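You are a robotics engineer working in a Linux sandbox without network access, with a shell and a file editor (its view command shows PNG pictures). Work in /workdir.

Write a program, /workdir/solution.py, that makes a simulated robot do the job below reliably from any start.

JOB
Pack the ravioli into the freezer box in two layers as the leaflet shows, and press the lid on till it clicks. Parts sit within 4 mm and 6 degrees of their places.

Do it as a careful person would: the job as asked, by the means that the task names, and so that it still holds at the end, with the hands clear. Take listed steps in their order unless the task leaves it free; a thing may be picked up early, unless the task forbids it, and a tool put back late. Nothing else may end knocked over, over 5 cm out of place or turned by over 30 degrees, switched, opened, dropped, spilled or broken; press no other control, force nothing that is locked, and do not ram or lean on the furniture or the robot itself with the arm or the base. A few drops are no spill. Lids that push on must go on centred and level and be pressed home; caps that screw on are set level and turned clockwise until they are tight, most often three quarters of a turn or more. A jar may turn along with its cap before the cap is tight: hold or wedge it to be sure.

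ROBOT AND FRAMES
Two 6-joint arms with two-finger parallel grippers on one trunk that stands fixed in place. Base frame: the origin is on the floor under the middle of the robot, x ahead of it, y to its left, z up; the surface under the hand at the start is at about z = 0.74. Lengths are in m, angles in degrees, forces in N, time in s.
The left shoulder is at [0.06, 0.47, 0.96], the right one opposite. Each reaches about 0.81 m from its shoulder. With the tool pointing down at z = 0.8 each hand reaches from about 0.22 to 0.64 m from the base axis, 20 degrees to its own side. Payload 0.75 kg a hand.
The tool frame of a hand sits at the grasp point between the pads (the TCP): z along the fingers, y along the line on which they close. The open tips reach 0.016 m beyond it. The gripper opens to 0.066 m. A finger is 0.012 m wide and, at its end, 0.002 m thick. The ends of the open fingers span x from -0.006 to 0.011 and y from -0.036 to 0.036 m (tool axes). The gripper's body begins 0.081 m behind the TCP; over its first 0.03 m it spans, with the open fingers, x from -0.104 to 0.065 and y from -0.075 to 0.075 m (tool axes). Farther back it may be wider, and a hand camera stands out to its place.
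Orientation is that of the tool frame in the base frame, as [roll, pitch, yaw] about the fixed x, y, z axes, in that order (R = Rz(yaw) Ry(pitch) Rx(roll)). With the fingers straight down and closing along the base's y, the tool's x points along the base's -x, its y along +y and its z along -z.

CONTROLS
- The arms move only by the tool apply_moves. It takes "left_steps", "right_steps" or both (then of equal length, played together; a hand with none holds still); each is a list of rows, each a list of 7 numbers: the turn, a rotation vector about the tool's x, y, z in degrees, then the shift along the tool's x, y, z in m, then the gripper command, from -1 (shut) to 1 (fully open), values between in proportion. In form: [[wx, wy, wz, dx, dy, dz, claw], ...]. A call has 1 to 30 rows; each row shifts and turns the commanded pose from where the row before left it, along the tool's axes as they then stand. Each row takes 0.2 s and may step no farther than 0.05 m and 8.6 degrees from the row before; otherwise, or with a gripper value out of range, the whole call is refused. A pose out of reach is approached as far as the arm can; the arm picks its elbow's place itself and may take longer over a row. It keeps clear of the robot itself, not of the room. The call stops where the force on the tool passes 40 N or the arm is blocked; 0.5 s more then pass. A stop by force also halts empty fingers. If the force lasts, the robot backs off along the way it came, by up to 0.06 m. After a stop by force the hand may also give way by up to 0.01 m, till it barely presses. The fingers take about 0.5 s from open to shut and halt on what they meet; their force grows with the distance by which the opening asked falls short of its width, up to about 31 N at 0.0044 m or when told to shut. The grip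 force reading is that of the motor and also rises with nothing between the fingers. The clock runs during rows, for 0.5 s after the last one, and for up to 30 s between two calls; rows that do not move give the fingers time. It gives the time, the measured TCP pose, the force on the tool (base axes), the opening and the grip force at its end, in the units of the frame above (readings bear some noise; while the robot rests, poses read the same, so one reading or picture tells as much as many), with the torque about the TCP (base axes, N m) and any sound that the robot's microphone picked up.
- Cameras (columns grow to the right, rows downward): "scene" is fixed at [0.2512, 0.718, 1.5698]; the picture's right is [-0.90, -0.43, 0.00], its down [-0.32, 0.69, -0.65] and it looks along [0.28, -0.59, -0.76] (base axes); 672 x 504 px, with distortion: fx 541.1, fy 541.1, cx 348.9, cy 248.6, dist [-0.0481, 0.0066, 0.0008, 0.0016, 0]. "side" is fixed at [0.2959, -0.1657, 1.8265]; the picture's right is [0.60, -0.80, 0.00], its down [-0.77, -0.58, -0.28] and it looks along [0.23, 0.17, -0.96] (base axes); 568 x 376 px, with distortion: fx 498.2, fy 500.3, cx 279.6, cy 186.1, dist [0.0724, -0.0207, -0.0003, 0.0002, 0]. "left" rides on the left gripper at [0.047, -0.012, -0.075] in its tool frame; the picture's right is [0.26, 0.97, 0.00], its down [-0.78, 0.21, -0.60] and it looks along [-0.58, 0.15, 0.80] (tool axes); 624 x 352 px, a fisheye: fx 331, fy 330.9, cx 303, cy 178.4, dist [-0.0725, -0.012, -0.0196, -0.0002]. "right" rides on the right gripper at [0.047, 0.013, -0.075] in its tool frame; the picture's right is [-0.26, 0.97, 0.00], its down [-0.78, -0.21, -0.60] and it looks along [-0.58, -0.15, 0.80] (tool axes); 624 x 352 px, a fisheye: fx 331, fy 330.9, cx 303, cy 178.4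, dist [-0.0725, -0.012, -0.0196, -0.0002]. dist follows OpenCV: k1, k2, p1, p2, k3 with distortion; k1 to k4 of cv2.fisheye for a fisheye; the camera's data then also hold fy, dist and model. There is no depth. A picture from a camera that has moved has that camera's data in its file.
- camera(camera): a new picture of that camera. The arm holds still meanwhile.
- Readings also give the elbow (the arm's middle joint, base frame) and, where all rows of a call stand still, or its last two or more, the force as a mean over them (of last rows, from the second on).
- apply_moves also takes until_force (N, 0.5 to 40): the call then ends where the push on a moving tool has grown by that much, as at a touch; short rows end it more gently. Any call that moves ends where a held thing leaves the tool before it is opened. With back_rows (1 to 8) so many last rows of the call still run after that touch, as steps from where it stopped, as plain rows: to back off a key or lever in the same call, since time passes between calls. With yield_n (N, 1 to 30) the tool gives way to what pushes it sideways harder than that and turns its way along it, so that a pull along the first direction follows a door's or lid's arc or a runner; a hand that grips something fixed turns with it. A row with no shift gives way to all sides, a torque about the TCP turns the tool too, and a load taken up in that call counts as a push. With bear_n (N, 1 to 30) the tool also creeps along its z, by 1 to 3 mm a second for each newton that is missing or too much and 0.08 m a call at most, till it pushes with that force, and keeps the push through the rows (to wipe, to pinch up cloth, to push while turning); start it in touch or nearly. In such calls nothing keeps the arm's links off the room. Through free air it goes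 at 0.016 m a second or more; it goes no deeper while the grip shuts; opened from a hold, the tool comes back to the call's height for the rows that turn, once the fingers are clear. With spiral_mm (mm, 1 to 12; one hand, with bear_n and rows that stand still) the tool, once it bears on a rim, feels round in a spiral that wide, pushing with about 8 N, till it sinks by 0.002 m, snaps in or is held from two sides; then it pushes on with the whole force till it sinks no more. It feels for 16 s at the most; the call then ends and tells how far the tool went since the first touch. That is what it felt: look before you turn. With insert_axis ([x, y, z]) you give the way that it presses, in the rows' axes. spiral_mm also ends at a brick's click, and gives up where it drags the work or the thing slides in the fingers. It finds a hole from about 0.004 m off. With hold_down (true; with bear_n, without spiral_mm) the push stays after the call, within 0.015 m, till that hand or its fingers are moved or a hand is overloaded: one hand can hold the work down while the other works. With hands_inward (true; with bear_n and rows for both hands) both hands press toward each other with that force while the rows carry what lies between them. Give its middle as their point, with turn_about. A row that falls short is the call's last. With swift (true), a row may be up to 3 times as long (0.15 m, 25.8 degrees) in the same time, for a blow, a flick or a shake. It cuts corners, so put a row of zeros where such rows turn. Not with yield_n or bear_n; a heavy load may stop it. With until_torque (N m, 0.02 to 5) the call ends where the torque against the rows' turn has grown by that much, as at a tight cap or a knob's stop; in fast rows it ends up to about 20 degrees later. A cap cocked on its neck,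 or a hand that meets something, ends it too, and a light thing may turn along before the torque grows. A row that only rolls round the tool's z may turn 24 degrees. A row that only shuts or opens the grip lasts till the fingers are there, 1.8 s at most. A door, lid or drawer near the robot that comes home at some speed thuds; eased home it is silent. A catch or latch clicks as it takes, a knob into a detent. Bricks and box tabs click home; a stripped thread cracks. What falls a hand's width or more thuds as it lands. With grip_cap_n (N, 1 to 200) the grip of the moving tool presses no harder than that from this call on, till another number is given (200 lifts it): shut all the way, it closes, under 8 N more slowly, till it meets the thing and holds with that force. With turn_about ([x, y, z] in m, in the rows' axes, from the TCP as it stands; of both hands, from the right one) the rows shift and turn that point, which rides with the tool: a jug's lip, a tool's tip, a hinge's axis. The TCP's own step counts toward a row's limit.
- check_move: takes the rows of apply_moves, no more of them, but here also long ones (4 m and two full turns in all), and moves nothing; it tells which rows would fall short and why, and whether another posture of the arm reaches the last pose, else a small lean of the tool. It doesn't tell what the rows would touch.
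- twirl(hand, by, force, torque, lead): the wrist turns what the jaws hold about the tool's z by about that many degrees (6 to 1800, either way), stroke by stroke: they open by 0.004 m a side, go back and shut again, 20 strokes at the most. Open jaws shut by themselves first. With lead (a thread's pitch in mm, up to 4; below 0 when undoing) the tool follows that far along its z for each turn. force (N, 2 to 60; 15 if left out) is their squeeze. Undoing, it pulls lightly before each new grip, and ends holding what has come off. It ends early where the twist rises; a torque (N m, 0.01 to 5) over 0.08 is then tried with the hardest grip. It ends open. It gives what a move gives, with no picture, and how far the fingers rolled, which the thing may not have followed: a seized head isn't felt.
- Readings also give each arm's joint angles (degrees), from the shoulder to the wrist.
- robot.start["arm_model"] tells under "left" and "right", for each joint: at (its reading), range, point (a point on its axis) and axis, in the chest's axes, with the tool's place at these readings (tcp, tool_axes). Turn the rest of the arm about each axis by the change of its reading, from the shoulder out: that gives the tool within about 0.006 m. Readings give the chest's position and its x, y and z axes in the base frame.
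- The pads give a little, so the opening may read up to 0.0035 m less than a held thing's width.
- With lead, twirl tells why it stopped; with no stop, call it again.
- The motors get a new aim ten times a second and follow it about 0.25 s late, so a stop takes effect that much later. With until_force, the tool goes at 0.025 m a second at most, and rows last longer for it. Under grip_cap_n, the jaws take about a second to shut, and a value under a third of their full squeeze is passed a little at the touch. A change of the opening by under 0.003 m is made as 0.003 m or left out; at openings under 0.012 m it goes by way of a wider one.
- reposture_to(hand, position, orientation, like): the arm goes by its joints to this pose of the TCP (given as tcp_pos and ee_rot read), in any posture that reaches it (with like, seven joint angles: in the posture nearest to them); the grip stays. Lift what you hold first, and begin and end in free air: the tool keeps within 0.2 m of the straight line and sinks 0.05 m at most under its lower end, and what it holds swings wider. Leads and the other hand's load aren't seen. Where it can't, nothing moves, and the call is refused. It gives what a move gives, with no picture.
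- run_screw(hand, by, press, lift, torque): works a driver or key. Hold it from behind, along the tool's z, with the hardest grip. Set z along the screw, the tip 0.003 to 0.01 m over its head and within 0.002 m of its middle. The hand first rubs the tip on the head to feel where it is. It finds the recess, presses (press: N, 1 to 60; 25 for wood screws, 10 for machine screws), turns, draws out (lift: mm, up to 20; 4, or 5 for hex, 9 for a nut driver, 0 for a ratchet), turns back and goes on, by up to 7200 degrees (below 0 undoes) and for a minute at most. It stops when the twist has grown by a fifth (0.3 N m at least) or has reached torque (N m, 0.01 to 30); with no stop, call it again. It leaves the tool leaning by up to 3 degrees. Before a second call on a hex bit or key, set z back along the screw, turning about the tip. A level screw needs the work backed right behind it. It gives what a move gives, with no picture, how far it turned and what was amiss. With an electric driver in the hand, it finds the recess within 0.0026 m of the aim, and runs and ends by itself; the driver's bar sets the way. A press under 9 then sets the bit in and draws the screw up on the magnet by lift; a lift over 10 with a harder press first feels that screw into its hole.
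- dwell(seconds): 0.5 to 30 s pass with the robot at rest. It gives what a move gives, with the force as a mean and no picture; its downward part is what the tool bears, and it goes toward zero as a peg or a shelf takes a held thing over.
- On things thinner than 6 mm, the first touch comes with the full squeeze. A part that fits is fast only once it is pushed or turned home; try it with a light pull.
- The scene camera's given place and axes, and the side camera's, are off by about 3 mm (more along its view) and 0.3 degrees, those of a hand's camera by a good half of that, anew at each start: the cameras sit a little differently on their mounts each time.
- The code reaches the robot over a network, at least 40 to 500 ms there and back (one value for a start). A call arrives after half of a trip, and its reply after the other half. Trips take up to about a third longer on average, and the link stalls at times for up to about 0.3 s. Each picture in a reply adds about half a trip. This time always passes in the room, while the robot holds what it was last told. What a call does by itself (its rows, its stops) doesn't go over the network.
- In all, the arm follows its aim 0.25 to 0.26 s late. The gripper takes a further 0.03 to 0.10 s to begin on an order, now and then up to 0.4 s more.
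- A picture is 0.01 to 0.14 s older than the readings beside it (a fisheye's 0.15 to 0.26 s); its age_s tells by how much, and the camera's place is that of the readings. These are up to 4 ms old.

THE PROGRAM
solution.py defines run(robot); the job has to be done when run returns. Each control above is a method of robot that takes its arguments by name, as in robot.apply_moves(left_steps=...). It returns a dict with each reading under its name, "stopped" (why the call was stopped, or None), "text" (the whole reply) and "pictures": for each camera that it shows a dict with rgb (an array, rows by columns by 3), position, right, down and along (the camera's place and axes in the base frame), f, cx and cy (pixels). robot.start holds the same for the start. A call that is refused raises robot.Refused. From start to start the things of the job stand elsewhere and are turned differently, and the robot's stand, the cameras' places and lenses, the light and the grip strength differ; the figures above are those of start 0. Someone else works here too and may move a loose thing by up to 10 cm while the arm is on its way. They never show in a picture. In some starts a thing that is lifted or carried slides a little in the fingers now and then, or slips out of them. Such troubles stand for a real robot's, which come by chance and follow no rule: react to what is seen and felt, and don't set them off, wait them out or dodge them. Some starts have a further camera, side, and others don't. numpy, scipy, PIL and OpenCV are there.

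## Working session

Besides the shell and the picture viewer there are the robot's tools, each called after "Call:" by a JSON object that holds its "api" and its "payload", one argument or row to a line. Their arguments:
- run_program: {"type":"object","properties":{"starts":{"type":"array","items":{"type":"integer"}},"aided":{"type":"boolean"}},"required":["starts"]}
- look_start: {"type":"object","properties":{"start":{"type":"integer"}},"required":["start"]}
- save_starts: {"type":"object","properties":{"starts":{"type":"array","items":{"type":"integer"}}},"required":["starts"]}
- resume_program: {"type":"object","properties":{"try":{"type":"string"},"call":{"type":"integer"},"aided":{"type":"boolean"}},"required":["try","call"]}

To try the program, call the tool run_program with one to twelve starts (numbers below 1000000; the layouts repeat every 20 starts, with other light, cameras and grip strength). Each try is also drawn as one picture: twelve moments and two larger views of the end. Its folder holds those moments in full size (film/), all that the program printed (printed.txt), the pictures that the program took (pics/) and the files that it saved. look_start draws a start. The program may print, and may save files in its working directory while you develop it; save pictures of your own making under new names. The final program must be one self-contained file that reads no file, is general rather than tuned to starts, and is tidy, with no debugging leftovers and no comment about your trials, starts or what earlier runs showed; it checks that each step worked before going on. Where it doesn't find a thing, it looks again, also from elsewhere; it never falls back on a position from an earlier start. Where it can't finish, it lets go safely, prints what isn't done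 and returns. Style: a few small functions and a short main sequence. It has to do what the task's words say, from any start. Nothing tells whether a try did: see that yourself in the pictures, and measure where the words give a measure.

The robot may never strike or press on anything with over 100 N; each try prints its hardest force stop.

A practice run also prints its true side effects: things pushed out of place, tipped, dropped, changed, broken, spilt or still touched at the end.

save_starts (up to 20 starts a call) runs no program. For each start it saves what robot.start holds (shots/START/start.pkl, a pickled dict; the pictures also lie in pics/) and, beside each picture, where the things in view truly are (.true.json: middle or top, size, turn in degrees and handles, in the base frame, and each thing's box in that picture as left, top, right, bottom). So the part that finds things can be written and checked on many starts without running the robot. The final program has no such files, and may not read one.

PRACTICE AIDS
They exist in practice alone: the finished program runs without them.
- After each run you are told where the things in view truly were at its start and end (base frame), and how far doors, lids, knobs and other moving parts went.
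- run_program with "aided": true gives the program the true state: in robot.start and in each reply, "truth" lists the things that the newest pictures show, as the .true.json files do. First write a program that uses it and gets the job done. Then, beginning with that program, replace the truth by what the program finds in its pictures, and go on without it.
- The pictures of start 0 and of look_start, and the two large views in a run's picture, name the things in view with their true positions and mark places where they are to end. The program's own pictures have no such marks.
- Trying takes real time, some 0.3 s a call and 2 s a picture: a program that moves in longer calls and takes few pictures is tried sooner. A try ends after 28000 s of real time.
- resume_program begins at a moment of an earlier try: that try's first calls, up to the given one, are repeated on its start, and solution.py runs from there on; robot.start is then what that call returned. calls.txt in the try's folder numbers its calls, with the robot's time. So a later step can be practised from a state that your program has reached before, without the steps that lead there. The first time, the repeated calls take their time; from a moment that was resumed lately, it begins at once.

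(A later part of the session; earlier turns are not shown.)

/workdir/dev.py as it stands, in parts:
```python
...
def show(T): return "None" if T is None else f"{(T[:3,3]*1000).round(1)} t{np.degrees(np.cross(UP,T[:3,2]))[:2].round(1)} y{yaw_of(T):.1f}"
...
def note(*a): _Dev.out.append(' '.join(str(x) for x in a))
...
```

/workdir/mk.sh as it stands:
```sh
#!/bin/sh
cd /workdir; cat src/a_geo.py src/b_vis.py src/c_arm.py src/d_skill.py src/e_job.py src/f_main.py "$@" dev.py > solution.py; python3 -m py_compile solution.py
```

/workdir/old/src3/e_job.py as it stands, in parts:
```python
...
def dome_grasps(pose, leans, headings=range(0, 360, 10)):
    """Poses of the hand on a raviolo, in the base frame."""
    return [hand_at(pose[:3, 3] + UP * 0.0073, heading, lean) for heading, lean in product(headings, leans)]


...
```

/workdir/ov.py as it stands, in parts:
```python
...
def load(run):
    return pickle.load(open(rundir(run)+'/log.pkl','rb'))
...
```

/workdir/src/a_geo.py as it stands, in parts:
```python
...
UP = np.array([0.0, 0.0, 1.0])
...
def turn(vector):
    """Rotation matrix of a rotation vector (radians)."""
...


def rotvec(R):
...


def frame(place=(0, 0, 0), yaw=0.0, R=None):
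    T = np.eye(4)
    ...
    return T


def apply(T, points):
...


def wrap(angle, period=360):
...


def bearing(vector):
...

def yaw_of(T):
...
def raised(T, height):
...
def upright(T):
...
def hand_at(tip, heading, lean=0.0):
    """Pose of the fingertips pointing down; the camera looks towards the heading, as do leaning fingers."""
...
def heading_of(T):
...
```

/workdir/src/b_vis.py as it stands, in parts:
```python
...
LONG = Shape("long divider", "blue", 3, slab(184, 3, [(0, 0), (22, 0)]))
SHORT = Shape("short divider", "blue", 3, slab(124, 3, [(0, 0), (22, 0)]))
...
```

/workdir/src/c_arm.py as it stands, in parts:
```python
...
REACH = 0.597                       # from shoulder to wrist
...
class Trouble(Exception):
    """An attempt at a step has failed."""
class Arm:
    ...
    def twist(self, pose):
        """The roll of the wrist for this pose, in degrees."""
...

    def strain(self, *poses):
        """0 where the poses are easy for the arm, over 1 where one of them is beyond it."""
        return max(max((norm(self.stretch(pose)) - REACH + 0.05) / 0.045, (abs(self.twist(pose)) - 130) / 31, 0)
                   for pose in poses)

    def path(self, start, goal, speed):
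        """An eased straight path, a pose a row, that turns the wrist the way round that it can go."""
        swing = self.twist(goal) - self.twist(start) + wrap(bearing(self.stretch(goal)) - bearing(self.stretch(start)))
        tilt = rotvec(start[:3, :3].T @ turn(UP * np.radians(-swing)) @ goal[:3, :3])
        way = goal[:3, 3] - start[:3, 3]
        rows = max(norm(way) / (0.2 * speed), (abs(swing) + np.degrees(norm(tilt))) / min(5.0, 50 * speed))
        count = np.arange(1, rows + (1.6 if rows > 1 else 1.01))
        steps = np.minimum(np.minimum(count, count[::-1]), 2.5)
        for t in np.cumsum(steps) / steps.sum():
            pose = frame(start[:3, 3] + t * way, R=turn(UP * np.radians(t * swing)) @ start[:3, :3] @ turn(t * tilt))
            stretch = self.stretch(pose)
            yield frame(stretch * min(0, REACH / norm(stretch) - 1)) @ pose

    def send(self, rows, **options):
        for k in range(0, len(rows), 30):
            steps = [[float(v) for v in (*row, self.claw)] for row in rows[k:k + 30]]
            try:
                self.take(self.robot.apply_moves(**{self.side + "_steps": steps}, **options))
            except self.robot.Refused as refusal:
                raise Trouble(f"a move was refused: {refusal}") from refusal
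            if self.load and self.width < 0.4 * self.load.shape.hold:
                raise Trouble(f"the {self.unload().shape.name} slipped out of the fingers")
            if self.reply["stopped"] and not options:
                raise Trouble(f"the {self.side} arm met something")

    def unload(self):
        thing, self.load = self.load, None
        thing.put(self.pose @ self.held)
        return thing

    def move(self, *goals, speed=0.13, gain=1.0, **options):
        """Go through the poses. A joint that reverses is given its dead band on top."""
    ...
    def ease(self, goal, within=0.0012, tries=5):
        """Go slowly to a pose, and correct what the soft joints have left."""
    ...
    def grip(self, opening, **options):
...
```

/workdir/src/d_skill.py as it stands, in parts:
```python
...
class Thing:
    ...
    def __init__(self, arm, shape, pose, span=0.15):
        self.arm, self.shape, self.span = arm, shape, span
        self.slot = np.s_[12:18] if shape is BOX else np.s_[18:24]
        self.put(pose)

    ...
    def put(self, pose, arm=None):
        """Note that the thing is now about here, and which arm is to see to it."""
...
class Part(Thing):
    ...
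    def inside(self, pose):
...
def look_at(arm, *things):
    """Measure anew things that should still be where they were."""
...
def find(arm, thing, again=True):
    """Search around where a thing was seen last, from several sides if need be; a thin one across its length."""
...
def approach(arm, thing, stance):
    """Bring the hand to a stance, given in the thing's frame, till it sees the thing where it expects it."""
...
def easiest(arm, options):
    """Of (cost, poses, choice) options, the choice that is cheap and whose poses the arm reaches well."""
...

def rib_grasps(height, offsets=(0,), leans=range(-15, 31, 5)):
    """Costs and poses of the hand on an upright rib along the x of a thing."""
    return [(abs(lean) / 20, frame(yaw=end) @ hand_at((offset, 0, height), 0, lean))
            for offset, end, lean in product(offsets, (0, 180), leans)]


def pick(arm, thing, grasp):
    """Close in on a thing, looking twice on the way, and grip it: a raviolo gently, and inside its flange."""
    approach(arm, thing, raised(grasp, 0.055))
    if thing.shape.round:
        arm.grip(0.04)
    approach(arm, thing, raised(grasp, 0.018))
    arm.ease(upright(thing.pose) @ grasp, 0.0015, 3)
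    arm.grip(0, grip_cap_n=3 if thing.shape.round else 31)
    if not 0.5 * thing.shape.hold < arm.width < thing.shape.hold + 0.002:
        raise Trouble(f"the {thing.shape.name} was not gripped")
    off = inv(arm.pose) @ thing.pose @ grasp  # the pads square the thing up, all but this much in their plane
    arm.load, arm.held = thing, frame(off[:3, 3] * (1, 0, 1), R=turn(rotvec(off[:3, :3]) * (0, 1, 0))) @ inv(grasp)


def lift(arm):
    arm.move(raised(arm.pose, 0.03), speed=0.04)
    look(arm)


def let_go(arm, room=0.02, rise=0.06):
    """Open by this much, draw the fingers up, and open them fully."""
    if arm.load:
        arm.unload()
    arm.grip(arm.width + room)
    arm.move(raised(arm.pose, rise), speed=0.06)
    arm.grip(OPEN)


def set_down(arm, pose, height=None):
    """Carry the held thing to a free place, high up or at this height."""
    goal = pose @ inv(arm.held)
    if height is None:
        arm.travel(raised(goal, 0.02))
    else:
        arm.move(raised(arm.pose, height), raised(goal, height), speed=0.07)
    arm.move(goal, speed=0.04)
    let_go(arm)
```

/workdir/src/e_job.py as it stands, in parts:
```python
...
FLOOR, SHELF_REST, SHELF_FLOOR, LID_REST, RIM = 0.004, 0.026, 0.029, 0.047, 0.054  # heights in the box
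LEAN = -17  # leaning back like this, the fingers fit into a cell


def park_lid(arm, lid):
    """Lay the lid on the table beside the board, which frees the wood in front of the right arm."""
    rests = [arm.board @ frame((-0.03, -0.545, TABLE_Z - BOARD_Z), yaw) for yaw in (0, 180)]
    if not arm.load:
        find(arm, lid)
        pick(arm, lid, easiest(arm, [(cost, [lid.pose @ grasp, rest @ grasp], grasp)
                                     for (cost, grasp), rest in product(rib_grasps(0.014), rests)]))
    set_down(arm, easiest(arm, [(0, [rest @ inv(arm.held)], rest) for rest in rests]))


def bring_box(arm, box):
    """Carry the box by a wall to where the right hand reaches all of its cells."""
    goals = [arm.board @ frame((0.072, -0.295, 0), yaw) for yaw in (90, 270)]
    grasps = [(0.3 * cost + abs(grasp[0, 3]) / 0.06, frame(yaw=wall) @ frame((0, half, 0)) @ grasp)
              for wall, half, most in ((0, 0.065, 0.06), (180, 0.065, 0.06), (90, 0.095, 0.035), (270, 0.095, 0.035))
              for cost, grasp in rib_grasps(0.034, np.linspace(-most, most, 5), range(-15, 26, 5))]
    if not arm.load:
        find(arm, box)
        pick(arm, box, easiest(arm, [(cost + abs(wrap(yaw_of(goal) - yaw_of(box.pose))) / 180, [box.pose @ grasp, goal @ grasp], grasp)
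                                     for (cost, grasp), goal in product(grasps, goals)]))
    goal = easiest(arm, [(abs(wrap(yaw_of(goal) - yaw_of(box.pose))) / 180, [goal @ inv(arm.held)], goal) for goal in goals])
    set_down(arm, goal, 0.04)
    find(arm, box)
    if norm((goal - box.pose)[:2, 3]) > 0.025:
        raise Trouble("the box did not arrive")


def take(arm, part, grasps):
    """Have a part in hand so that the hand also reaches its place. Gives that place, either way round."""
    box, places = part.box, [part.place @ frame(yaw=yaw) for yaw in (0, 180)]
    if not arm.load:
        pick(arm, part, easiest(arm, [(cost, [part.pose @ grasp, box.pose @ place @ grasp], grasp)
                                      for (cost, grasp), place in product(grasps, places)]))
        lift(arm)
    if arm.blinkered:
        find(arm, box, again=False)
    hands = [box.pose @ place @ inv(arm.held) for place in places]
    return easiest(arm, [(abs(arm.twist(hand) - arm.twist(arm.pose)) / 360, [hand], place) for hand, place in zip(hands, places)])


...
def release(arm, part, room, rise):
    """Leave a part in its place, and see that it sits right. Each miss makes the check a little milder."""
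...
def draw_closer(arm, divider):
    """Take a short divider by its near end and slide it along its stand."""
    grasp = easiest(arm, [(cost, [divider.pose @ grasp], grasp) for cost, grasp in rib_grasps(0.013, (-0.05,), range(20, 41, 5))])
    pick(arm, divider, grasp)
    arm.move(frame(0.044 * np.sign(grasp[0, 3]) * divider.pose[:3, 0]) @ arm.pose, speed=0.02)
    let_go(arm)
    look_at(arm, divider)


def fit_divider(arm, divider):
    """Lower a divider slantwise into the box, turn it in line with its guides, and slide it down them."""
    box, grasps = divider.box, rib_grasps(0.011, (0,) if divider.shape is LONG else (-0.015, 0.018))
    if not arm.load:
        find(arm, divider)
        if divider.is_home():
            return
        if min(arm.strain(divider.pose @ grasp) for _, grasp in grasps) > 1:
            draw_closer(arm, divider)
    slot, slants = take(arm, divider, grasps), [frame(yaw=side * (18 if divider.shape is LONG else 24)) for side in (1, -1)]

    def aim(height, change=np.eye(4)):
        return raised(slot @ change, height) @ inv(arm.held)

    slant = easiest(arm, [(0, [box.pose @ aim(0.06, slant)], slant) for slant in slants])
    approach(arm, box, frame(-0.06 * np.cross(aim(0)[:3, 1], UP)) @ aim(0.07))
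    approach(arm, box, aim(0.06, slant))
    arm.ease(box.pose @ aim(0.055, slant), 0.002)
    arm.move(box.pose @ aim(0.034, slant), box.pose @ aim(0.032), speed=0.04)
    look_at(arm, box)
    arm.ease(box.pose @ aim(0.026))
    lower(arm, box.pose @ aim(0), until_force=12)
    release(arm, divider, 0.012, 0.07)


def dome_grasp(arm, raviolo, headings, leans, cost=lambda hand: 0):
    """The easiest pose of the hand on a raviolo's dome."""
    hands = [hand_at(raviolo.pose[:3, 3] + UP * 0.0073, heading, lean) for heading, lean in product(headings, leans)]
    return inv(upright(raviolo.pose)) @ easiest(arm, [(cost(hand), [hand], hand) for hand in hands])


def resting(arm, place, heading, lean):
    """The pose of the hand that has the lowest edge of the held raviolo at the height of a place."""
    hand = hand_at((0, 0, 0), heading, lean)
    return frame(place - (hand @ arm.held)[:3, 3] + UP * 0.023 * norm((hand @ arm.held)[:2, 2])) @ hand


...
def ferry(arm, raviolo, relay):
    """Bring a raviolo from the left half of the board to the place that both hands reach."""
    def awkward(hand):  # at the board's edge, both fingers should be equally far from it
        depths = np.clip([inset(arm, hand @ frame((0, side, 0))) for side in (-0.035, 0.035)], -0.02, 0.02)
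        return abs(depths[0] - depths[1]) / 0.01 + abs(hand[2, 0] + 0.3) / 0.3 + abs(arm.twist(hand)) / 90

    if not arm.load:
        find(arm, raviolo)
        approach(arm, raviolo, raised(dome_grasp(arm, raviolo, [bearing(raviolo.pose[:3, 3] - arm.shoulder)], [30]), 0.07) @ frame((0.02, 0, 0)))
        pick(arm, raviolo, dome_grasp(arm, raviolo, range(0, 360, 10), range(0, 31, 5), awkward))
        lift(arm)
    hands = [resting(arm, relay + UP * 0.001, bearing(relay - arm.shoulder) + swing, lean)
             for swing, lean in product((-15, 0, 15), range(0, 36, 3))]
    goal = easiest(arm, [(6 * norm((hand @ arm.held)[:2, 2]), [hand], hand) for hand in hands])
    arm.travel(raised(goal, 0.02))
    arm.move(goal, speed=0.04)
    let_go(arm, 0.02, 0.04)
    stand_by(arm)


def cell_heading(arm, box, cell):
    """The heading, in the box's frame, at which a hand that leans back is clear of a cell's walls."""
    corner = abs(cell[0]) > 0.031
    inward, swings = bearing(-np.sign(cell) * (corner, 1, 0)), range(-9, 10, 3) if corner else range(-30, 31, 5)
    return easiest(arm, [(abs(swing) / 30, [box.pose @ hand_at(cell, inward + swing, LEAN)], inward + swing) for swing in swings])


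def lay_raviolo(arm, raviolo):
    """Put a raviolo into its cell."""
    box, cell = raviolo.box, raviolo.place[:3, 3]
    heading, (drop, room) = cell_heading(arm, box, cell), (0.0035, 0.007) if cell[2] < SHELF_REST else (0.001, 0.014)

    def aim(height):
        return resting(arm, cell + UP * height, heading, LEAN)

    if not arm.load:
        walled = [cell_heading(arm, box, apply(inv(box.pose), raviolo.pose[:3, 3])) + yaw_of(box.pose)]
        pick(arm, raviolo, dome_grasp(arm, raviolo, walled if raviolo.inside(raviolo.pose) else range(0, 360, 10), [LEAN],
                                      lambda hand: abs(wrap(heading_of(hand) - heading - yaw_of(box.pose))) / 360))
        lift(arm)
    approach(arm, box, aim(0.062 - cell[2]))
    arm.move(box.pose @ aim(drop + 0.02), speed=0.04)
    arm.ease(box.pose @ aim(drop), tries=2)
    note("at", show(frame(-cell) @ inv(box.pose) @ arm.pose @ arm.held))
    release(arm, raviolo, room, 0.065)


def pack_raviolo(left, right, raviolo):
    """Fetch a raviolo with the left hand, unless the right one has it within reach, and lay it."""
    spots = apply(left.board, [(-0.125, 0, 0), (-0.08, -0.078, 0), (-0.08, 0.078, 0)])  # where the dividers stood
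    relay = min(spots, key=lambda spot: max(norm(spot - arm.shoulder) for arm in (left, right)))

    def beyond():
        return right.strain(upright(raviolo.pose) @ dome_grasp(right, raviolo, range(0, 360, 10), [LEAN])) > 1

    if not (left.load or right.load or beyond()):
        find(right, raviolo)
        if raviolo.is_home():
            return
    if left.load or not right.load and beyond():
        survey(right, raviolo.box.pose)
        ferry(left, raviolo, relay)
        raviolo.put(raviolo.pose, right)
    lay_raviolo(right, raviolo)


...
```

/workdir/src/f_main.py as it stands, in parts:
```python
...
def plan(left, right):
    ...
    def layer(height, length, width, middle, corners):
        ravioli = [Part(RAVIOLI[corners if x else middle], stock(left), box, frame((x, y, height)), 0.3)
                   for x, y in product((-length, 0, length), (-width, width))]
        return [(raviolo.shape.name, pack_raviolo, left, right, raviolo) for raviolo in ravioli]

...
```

```bash
cd /workdir && cp -r src old/src6 && python3 - <<'E'
def sub(f,a,b):
    s=open(f).read(); assert s.count(a)==1,(f,a,s.count(a)); open(f,'w').write(s.replace(a,b))
def between(f,a,b,new):
    s=open(f).read(); i=s.index(a); j=s.index(b,i); open(f,'w').write(s[:i]+new+s[j:])
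C,D,J,M='src/c_arm.py','src/d_skill.py','src/e_job.py','src/f_main.py'
between(C,"    def strain(self, *poses):","    def path(",'''    def bend(self, pose):
        """The angle between forearm and fingers for this pose, in degrees."""
        stretch = self.stretch(pose)
        dip = np.arccos(min(norm(stretch) / (REACH + 0.009), 1)) - np.arcsin(stretch[2] / norm(stretch))
        return np.degrees(np.arccos(np.r_[np.cos(dip) * stretch[:2] / norm(stretch[:2]), -np.sin(dip)] @ pose[:3, 2]))

    def strain(self, *poses):
        """0 where the poses are easy; over 1 where one is too far, or has the wrist too twisted or too straight."""
        return max(max((norm(self.stretch(pose)) - REACH + 0.05) / 0.045, (abs(self.twist(pose)) - 130) / 31,
                       (25 - self.bend(pose)) / 22, 0) for pose in poses)

''')
sub(C,"""            if self.load and self.width < 0.4 * self.load.shape.hold:
""","""            if self.load and (self.width < 0.4 * self.load.shape.hold or "left the tool" in (self.reply["stopped"] or "")):
""")
sub(C,"""        thing.put(self.pose @ self.held)
""","""        thing.put(self.pose @ self.held)
        thing.span = min(thing.span, 0.06)
""")
sub(D,"""        self.arm, self.shape, self.span = arm, shape, span
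""","""        self.arm, self.shape, self.span, self.failed_grasps = arm, shape, span, []
""")
between(D,"def rib_grasps(","def lift(",'''def rib_grasps(height, offsets=(0,), leans=range(-15, 31, 5)):
    """Costs and poses of the hand on an upright rib along the x of a thing."""
    return [(abs(lean) / 20, frame(yaw=end) @ hand_at((offset, 0, height), 0, lean))
            for offset, end, lean in product(offsets, (0, 180), leans)]


def reaches(arm, thing, grasps):
    return min(arm.strain(upright(thing.pose) @ grasp) for _, grasp in grasps) <= 1


def choose_grasp(arm, thing, grasps, goals=None):
    """A cheap grasp, unlike those that failed, with which the hand also gets the thing to one of the goals."""
    pose = upright(thing.pose)
    return easiest(arm, [(cost + abs(wrap(yaw_of(goal) - yaw_of(pose))) / 180 + sum(norm(grasp - old) < 0.4 for old in thing.failed_grasps),
                          [pose @ grasp, goal @ grasp], grasp) for (cost, grasp), goal in product(grasps, goals or [pose])])


def pick(arm, thing, grasps, goals=None):
    """Close in on a thing, looking twice on the way, and grip it: a raviolo gently, and inside its flange."""
    grasp = choose_grasp(arm, thing, grasps, goals)
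    approach(arm, thing, raised(grasp, 0.055))
    if thing.shape.round:
        arm.grip(0.04)
    approach(arm, thing, raised(grasp, 0.018))
    thing.failed_grasps.append(grasp)
    arm.ease(upright(thing.pose) @ grasp, 0.0015, 3)
    arm.grip(0, grip_cap_n=3 if thing.shape.round else 31)
    if not 0.5 * thing.shape.hold < arm.width < thing.shape.hold + 0.002:
        raise Trouble(f"the {thing.shape.name} was not gripped")
    thing.failed_grasps.clear()
    off = inv(arm.pose) @ thing.pose @ grasp  # the pads square the thing up, all but this much in their plane
    arm.load, arm.held = thing, frame(off[:3, 3] * (1, 0, 1), R=turn(rotvec(off[:3, :3]) * (0, 1, 0))) @ inv(grasp)
    if thing.shape.round:
        arm.held[1, 3] = 0


''')
sub(J,"""        pick(arm, lid, easiest(arm, [(cost, [lid.pose @ grasp, rest @ grasp], grasp)
                                     for (cost, grasp), rest in product(rib_grasps(0.014), rests)]))
""","""        pick(arm, lid, rib_grasps(0.014), rests)
""")
sub(J,"""        pick(arm, box, easiest(arm, [(cost + abs(wrap(yaw_of(goal) - yaw_of(box.pose))) / 180, [box.pose @ grasp, goal @ grasp], grasp)
                                     for (cost, grasp), goal in product(grasps, goals)]))
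""","""        pick(arm, box, grasps, goals)
""")
sub(J,"""        pick(arm, part, easiest(arm, [(cost, [part.pose @ grasp, box.pose @ place @ grasp], grasp)
                                      for (cost, grasp), place in product(grasps, places)]))
""","""        pick(arm, part, grasps, [box.pose @ place for place in places])
""")
between(J,"    grasp = easiest(arm, [(cost, [divider.pose @ grasp], grasp) for cost, grasp in rib_grasps(0.013","    let_go(arm)\n    look_at(arm, divider)",'''    pick(arm, divider, rib_grasps(0.013, (-0.05,), range(20, 41, 5)))
    end = np.sign(apply(inv(divider.pose), arm.pose[:3, 3])[0])
    arm.move(frame(0.044 * end * divider.pose[:3, 0]) @ arm.pose, speed=0.02)
''')
sub(J,"""    box, grasps = divider.box, rib_grasps(0.011, (0,) if divider.shape is LONG else (-0.015, 0.018))
""","""    box, grasps = divider.box, rib_grasps(0.012)
    if divider.shape is SHORT:  # the fingers must fit between the long divider and the wall
        grasps = [grasp for lean in range(0, 31, 5) for grasp in rib_grasps(0.012, [lean / 5000 - 0.02], [lean])]
""")
sub(J,"if min(arm.strain(divider.pose @ grasp) for _, grasp in grasps) > 1:","if not reaches(arm, divider, grasps):")
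between(J,"def dome_grasp(","def resting(",'''def dome_grasps(raviolo, leans, cost=lambda hand: 0):
    """Costs and poses of the hand on a raviolo's dome, with the tips' lower corners clear of its flange."""
    hands = [hand_at(raviolo.pose[:3, 3] + UP * max(0.0075, 0.0038 + lean / 8000), heading, lean)
             for heading, lean in product(range(0, 360, 10), leans)]
    return [(cost(hand), inv(upright(raviolo.pose)) @ hand) for hand in hands]


''')
between(J,"    if not arm.load:\n        find(arm, raviolo)\n        approach(arm, raviolo, raised(dome","    goal = easiest(arm, [(6 *",'''    if not arm.load:
        find(arm, raviolo)
        grasps = dome_grasps(raviolo, LEANS, lambda hand: abs(hand[2, 0] + 0.45) + abs(arm.twist(hand)) / 20)
        approach(arm, raviolo, raised(choose_grasp(arm, raviolo, grasps), 0.07) @ frame((0.02, 0, 0)))
        pick(arm, raviolo, dome_grasps(raviolo, LEANS, awkward))
        lift(arm)
    hands = [resting(arm, relay + UP * 0.002, bearing(relay - arm.shoulder) + swing, lean)
             for swing, lean in product((-15, 0, 15), range(0, 46, 3))]
''')
sub(J,"LEAN = -17  # leaning back like this, the fingers fit into a cell\n","LEAN = -17  # leaning back like this, the fingers fit into a cell\nLEANS = range(0, 46, 5)  # leaning forward, they reach farther\n")
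sub(J,"[(abs(swing) / 30, [box.pose","[(abs(swing) / 18, [box.pose")
between(J,"def lay_raviolo(","def pack_raviolo(",'''def cell_grasp(arm, raviolo):
    """A grasp on a raviolo that lies in a cell: high, and drawn towards the cell's middle, to clear its walls."""
    box = raviolo.box
    x, y, z = apply(inv(box.pose), raviolo.pose[:3, 3])
    cell = np.array((0.062 * round(x / 0.062), 0.032 * np.sign(y), z))
    hand = hand_at(raviolo.pose[:3, 3] + UP * 0.011, cell_heading(arm, box, cell) + yaw_of(box.pose), LEAN)
    aside = np.clip(apply(inv(hand) @ box.pose, cell)[1] / 2, -0.003, 0.003)
    return inv(upright(raviolo.pose)) @ hand @ frame((0, aside, 0))


def lay_raviolo(arm, raviolo):
    """Put a raviolo into its cell. It is let go just above the floor, so that the fingers don't drag its flange."""
    box, cell = raviolo.box, raviolo.place[:3, 3]
    heading = cell_heading(arm, box, cell)

    def aim(height):
        return resting(arm, cell + UP * height, heading, LEAN)

    if not arm.load:
        grasps = dome_grasps(raviolo, [LEAN], lambda hand: abs(wrap(heading_of(hand) - heading - yaw_of(box.pose))) / 360)
        pick(arm, raviolo, [(0, cell_grasp(arm, raviolo))] if raviolo.inside(raviolo.pose) else grasps)
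        lift(arm)
    approach(arm, box, aim(0.062 - cell[2]))
    arm.move(box.pose @ aim(0.024), speed=0.04)
    arm.ease(box.pose @ aim(0.0037))
    note("at", show(frame(-cell) @ inv(box.pose) @ arm.pose @ arm.held))
    release(arm, raviolo, 0.007, 0.065)


''')
sub(J,"""        return right.strain(upright(raviolo.pose) @ dome_grasp(right, raviolo, range(0, 360, 10), [LEAN])) > 1
""","""        return not reaches(right, raviolo, dome_grasps(raviolo, [LEAN]))
""")
sub(M,"product((-length, 0, length), (-width, width))","product((0, length, -length), (-width, width))")
E
sed -n '/^def ferry/,/^def cell_grasp/p' src/e_job.py; cat t29.py | head -30
```

```text
def ferry(arm, raviolo, relay):
    """Bring a raviolo from the left half of the board to the place that both hands reach."""
    def awkward(hand):  # at the board's edge, both fingers should be equally far from it
        depths = np.clip([inset(arm, hand @ frame((0, side, 0))) for side in (-0.035, 0.035)], -0.02, 0.02)
        return abs(depths[0] - depths[1]) / 0.01 + abs(hand[2, 0] + 0.3) / 0.3 + abs(arm.twist(hand)) / 90

    if not arm.load:
        find(arm, raviolo)
        grasps = dome_grasps(raviolo, LEANS, lambda hand: abs(hand[2, 0] + 0.45) + abs(arm.twist(hand)) / 20)
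        approach(arm, raviolo, raised(choose_grasp(arm, raviolo, grasps), 0.07) @ frame((0.02, 0, 0)))
        pick(arm, raviolo, dome_grasps(raviolo, LEANS, awkward))
        lift(arm)
    hands = [resting(arm, relay + UP * 0.002, bearing(relay - arm.shoulder) + swing, lean)
             for swing, lean in product((-15, 0, 15), range(0, 46, 3))]
    goal = easiest(arm, [(6 * norm((hand @ arm.held)[:2, 2]), [hand], hand) for hand in hands])
    arm.travel(raised(goal, 0.02))
    arm.move(goal, speed=0.04)
    let_go(arm, 0.02, 0.04)
    stand_by(arm)


def cell_heading(arm, box, cell):
    """The heading, in the box's frame, at which a hand that leans back is clear of a cell's walls."""
    corner = abs(cell[0]) > 0.031
    inward, swings = bearing(-np.sign(cell) * (corner, 1, 0)), range(-9, 10, 3) if corner else range(-30, 31, 5)
    return easiest(arm, [(abs(swing) / 18, [box.pose @ hand_at(cell, inward + swing, LEAN)], inward + swing) for swing in swings])


def cell_grasp(arm, raviolo):
from ov import *
ims=[]
for run,c in (('017_start102',33),('017_start107',33),('017_start108',34),('017_start105',31)):
    L=load(run); e=[e for e in L if e['call']==c][0]; v=view_of(run,e); F=fit(v,LONG,e['guess'],e['prior']); print(show(F.pose),F.share,show(e['guess']))
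    im=draw(v,[info(v,LONG,F.pose)],3); ims.append(im[300:1000,500:1400])
mont(ims,'v/a.png',2,1)
```

```bash
cd /workdir && ls && cat mk.sh && wc -l src/*.py && cat src/a_geo.py src/c_arm.py
```

```text
S.pkl
__pycache__
cam.py
dev.py
e.py
fin.py
kin.py
lay.py
mk.sh
mont.py
off.py
old
ov.py
ov2.py
pics
plot.py
runs
rv.py
seg.sh
shots
solution.py
src
start0
t1.py
t10.py
t11.py
t12.py
t13.py
t14.py
t15.py
t16.py
t17.py
t18.py
t19.py
t2.py
t20.py
t21.py
t22.py
t23.py
t24.py
t25.py
t26.py
t27.py
t28.py
t29.py
t3.py
t30.py
t31.py
t32.py
t33.py
t34.py
t4.py
t5.py
t6.py
t7.py
t8.py
t9.py
tr.py
v
vis.py
xlib.py
#!/bin/sh
cd /workdir; cat src/a_geo.py src/b_vis.py src/c_arm.py src/d_skill.py src/e_job.py src/f_main.py "$@" dev.py > solution.py; python3 -m py_compile solution.py
   81 src/a_geo.py
  217 src/b_vis.py
  207 src/c_arm.py
  232 src/d_skill.py
  251 src/e_job.py
   82 src/f_main.py
 1070 total
import time
from collections import namedtuple
from contextlib import suppress
from itertools import chain, islice, product

import cv2
import numpy as np
from numpy.linalg import inv, norm
from scipy.linalg import block_diag
from scipy.spatial.transform import Rotation

UP = np.array([0.0, 0.0, 1.0])


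# ---------------------------------------------------------------- geometry

def turn(vector):
    """Rotation matrix of a rotation vector (radians)."""
    return cv2.Rodrigues(np.asarray(vector, float))[0]


def rotvec(R):
    return Rotation.from_matrix(R).as_rotvec()


def frame(place=(0, 0, 0), yaw=0.0, R=None):
    T = np.eye(4)
    T[:3, :3] = turn(UP * np.radians(yaw)) if R is None else R
    T[:3, 3] = place
    return T


def apply(T, points):
    return np.asarray(points) @ T[:3, :3].T + T[:3, 3]


def wrap(angle, period=360):
    return (angle + period / 2) % period - period / 2


def bearing(vector):
    return np.degrees(np.arctan2(vector[1], vector[0]))


def yaw_of(T):
    return bearing(T[:3, 0])


def raised(T, height):
    return frame(UP * height) @ T


def upright(T):
    return frame(T[:3, 3], yaw_of(T))


def nudged(T, change):
    """A pose after a small change: three numbers of shift, then three of turn about its own origin."""
    return frame(T[:3, 3] + change[:3], R=turn(change[3:]) @ T[:3, :3])


def lever(offset):
    """Carries a small change over to a point at this offset."""
    return np.block([[np.eye(3), np.cross(offset, np.eye(3))], [np.zeros((3, 3)), np.eye(3)]])


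def doubt(shift, turning):
    """Covariance of a small change, from its spreads along the axes (mm) and about them (degrees)."""
    return np.diag(np.r_[np.ones(3) * shift / 1000, np.ones(3) * np.radians(turning)] ** 2)


def hand_at(tip, heading, lean=0.0):
    """Pose of the fingertips pointing down; the camera looks towards the heading, as do leaning fingers."""
    R = turn(UP * np.radians(heading)) @ turn([0, -np.radians(lean), 0]) @ np.diag([-1.0, 1.0, -1.0])
    return frame(tip, R=R)


def heading_of(T):
    return bearing(T[:3, 1]) - 90


# ---------------------------------------------------------------- arms

TIP = frame((0.0035, 0, 0.016))     # middle of the fingertips in the tool frame
WRIST = (-0.0035, 0, -0.216)        # the wrist, seen from the fingertips
REACH = 0.597                       # from shoulder to wrist
OPEN = 0.066
CLEAR_Z = 0.855                     # fingertips this high pass over everything on the board
JOINTS = [0, 1, 3, 4, 5, 6]         # those of the seven readings that move
PLAY = np.radians([0.18, 1.6, 1.0, 0.42, 0.55, 0.3])  # dead band of each joint, from its friction
ERRORS = block_diag(np.diag(np.radians([0.8, 0.6, 0.6, 1.8, 1.8, 2.2]) ** 2), doubt(1.2, 0.3))


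class Trouble(Exception):
    """An attempt at a step has failed."""


class Arm:
    """One arm. Its poses are those of the fingertips.

    The offsets of its six joints and of its tool are learnt from every view, by a Kalman filter whose
    covariance also covers the poses of the box and of the part at hand.
    """

    def __init__(self, robot, side, board):
        self.robot, self.side, self.board = robot, side, board
        model, chest = robot.start["arm_model"][side], np.array(robot.start["chest position"])
        self.zero = np.radians(model["at"])[JOINTS]
        self.points = np.array(model["point"])[JOINTS] + chest
        self.axes = [axis / norm(axis) for axis in np.array(model["axis"])[JOINTS]]
        self.tool = frame(model["tcp"] + chest, R=turn(rotvec(np.array(model["tool_axes"]).T)))
        self.shoulder = self.points[1]
        self.errors, self.covariance = np.zeros(12), block_diag(ERRORS, np.zeros((12, 12)))
        self.slack, self.claw, self.heard = np.zeros(6), 1.0, ""
        self.load = self.held = None  # the thing in the fingers, and its pose seen from them
        self.take(robot.start)
        self.mount, self.mount_errors = inv(self.forward(self.joints)[0]) @ camera_pose(robot.start["pictures"][side]), []

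    def take(self, reply):
        self.reply, self.heard = reply, self.heard + (reply.get("heard") or "")
        R = Rotation.from_euler("xyz", reply[self.side + "_ee_rot"], degrees=True).as_matrix()
        self.width, self.push = reply[self.side + "_width"], reply[self.side + "_force"][2]
        self.joints = self.solve(frame(reply[self.side + "_tcp_pos"], R=R), np.radians(reply[self.side + "_joint angles"])[JOINTS])

    @property
    def fingers(self):
        return nudged(np.eye(4), self.errors[6:]) @ TIP

    @property
    def pose(self):
        return self.forward(self.joints + self.errors[:6])[0] @ self.fingers

    @property
    def blinkered(self):
        """Whether a broad load leaves the camera only a view to the side."""
        return bool(self.load) and self.load.shape.broad

    def slopes(self, point):
        """How a point that rides with the hand changes with each of the arm's offsets."""
        T, jacobian = self.forward(self.joints + self.errors[:6])
        return lever(point - T[:3, 3]) @ np.c_[jacobian, block_diag(T[:3, :3], T[:3, :3])]

    def forward(self, joints):
        T, lines = np.eye(4), []
        for axis, point, angle in zip(self.axes, self.points, joints - self.zero):
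            lines.append((T[:3, :3] @ axis, apply(T, point)))
            R = turn(axis * angle)
            T = T @ frame(point - R @ point, R=R)
        T = T @ self.tool
        axes, points = np.moveaxis(np.array(lines), 1, 0)
        return T, np.c_[np.cross(axes, T[:3, 3] - points), axes].T

    def solve(self, goal, joints):
        for _ in range(5):
            T, jacobian = self.forward(joints)
            error = np.r_[goal[:3, 3] - T[:3, 3], rotvec(goal[:3, :3] @ T[:3, :3].T)]
            joints = joints + np.linalg.solve(jacobian, error)
        return joints

    def stretch(self, pose):
        """The way from shoulder to wrist for this pose."""
        return apply(pose, WRIST) - self.shoulder

    def twist(self, pose):
        """The roll of the wrist for this pose, in degrees."""
        return wrap(heading_of(pose) - bearing(self.stretch(pose)))

    def bend(self, pose):
        """The angle between forearm and fingers for this pose, in degrees."""
        stretch = self.stretch(pose)
        dip = np.arccos(min(norm(stretch) / (REACH + 0.009), 1)) - np.arcsin(stretch[2] / norm(stretch))
        return np.degrees(np.arccos(np.r_[np.cos(dip) * stretch[:2] / norm(stretch[:2]), -np.sin(dip)] @ pose[:3, 2]))

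    def strain(self, *poses):
        """0 where the poses are easy; over 1 where one is too far, or has the wrist too twisted or too straight."""
        return max(max((norm(self.stretch(pose)) - REACH + 0.05) / 0.045, (abs(self.twist(pose)) - 130) / 31,
                       (25 - self.bend(pose)) / 22, 0) for pose in poses)

    def path(self, start, goal, speed):
        """An eased straight path, a pose a row, that turns the wrist the way round that it can go."""
        swing = self.twist(goal) - self.twist(start) + wrap(bearing(self.stretch(goal)) - bearing(self.stretch(start)))
        tilt = rotvec(start[:3, :3].T @ turn(UP * np.radians(-swing)) @ goal[:3, :3])
        way = goal[:3, 3] - start[:3, 3]
        rows = max(norm(way) / (0.2 * speed), (abs(swing) + np.degrees(norm(tilt))) / min(5.0, 50 * speed))
        count = np.arange(1, rows + (1.6 if rows > 1 else 1.01))
        steps = np.minimum(np.minimum(count, count[::-1]), 2.5)
        for t in np.cumsum(steps) / steps.sum():
            pose = frame(start[:3, 3] + t * way, R=turn(UP * np.radians(t * swing)) @ start[:3, :3] @ turn(t * tilt))
            stretch = self.stretch(pose)
            yield frame(stretch * min(0, REACH / norm(stretch) - 1)) @ pose

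    def send(self, rows, **options):
        for k in range(0, len(rows), 30):
            steps = [[float(v) for v in (*row, self.claw)] for row in rows[k:k + 30]]
            try:
                self.take(self.robot.apply_moves(**{self.side + "_steps": steps}, **options))
            except self.robot.Refused as refusal:
                raise Trouble(f"a move was refused: {refusal}") from refusal
            if self.load and (self.width < 0.4 * self.load.shape.hold or "left the tool" in (self.reply["stopped"] or "")):
                raise Trouble(f"the {self.unload().shape.name} slipped out of the fingers")
            if self.reply["stopped"] and not options:
                raise Trouble(f"the {self.side} arm met something")

    def unload(self):
        thing, self.load = self.load, None
        thing.put(self.pose @ self.held)
        thing.span = min(thing.span, 0.06)
        return thing

    def move(self, *goals, speed=0.13, gain=1.0, **options):
        """Go through the poses. A joint that reverses is given its dead band on top."""
        rows, start, joints = [], self.pose, self.joints
        aim = self.forward(joints + self.slack * PLAY / 2)[0]
        for goal in goals:
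            for pose in self.path(start, goal, speed):
                change = gain * (self.solve(pose @ inv(self.fingers), joints + self.errors[:6]) - self.errors[:6] - joints)
                joints, self.slack = joints + change, np.clip(self.slack + 22 * change / PLAY, -1, 1)
                step = inv(aim) @ (aim := self.forward(joints + self.slack * PLAY / 2)[0])
                rows.append(np.r_[np.degrees(rotvec(step[:3, :3])), step[:3, 3]])
            start = goal
        self.send(rows, **options)

    def travel(self, goal):
        """Go to a pose, over the top of everything unless it is close by."""
        ends = [self.pose, goal]
        if norm((goal - self.pose)[:2, 3]) < 0.025 and abs(self.twist(goal) - self.twist(self.pose)) < 20:
            ends = []
        self.move(*[raised(T, CLEAR_Z - T[2, 3]) for T in ends if T[2, 3] < CLEAR_Z], goal)

    def miss(self, goal):
        """How far the hand is from a pose: height counts less, and a degree as much as 1.5 mm."""
        pose = self.pose
        return max(norm((goal - pose)[:3, 3] * (1, 1, 0.6)), 0.085 * norm(rotvec(pose[:3, :3].T @ goal[:3, :3])))

    def ease(self, goal, within=0.0012, tries=5):
        """Go slowly to a pose, and correct what the soft joints have left."""
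        self.move(goal, speed=0.04)
        for _ in range(tries):
            if self.push > 12:
                raise Trouble(f"something holds the {self.side} hand up")
            if self.miss(goal) > within:
                self.move(goal, gain=0.7)

    def grip(self, opening, **options):
        self.claw = 2 * opening / OPEN - 1 if opening < OPEN - 0.005 else 1
        self.send(np.zeros((2, 6)), **options)

    def view(self):
        time.sleep(0.3)  # a picture is older than its readings, so the arm must have been at rest
        picture = self.robot.camera(camera=self.side)["pictures"][self.side]
        self.joints = self.solve(camera_pose(picture) @ inv(self.mount), self.joints)
        self.covariance[:12, :12] += 0.0003 * ERRORS
        view = hand_view(picture, self.mount, self.width)
        if self.width > OPEN - 0.001:
            self.mount_errors += mount_error(view, self.width)
        error = np.median(self.mount_errors, axis=0) if self.mount_errors else np.zeros(3)
        view.pose = self.pose @ inv(TIP) @ frame(error) @ self.mount
        return view


def hand_view(picture, mount, width):
    """A view in the tool frame. Dark patches count as unseen only at the fingers and the lens's rim."""
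    view = View(picture, mount)
    finger = np.array([*product((-3, 11), (-1, 3), [17]), *product((-48, 36), (-1, 85), [-64])]) / 1000 + (0, width / 2, 0)
    rows, columns = np.indices(view.unseen.shape)
    rim = np.hypot(columns - picture["cx"], rows - picture["cy"]) > 0.9 * picture["f"]
    view.unseen &= rim | view.cover([finger, finger * (1, -1, 1)], np.eye(4))
    return view


def mount_error(view, width):
    """Where the camera truly sits, from the open fingertips in a view given in the tool frame; [] if unclear."""
    bright, rows, gaps = view.rgb.max(2), [], []
    for side in (-1, 1):
        corner = np.array([0.0085, side * width / 2, 0.016])
        pixel = view.project(corner)
        outward = view.project(corner + np.array([3, -side * 3, 10]) * 1e-4) - pixel
        patch = cv2.getRectSubPix(bright, (45, 45), tuple(pixel))
        dark, light = np.percentile(patch, [5, 50])
        spots = np.argwhere(patch < dark + 0.35 * (light - dark))[:, ::-1] - 22
        if light < 2 * dark or not len(spots):
            return []
        gaps.append(spots[np.argsort(spots @ outward)[-3:]].mean(0) + 0.7 * outward / norm(outward))
        rows.append((view.project(corner - np.eye(3) * 1e-4) - pixel).T / 1e-4)
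    error, rest = np.linalg.lstsq(np.vstack(rows), np.hstack(gaps), rcond=None)[:2]
    return [error] if rest[0] < 6 and norm(error) < 0.007 else []
```

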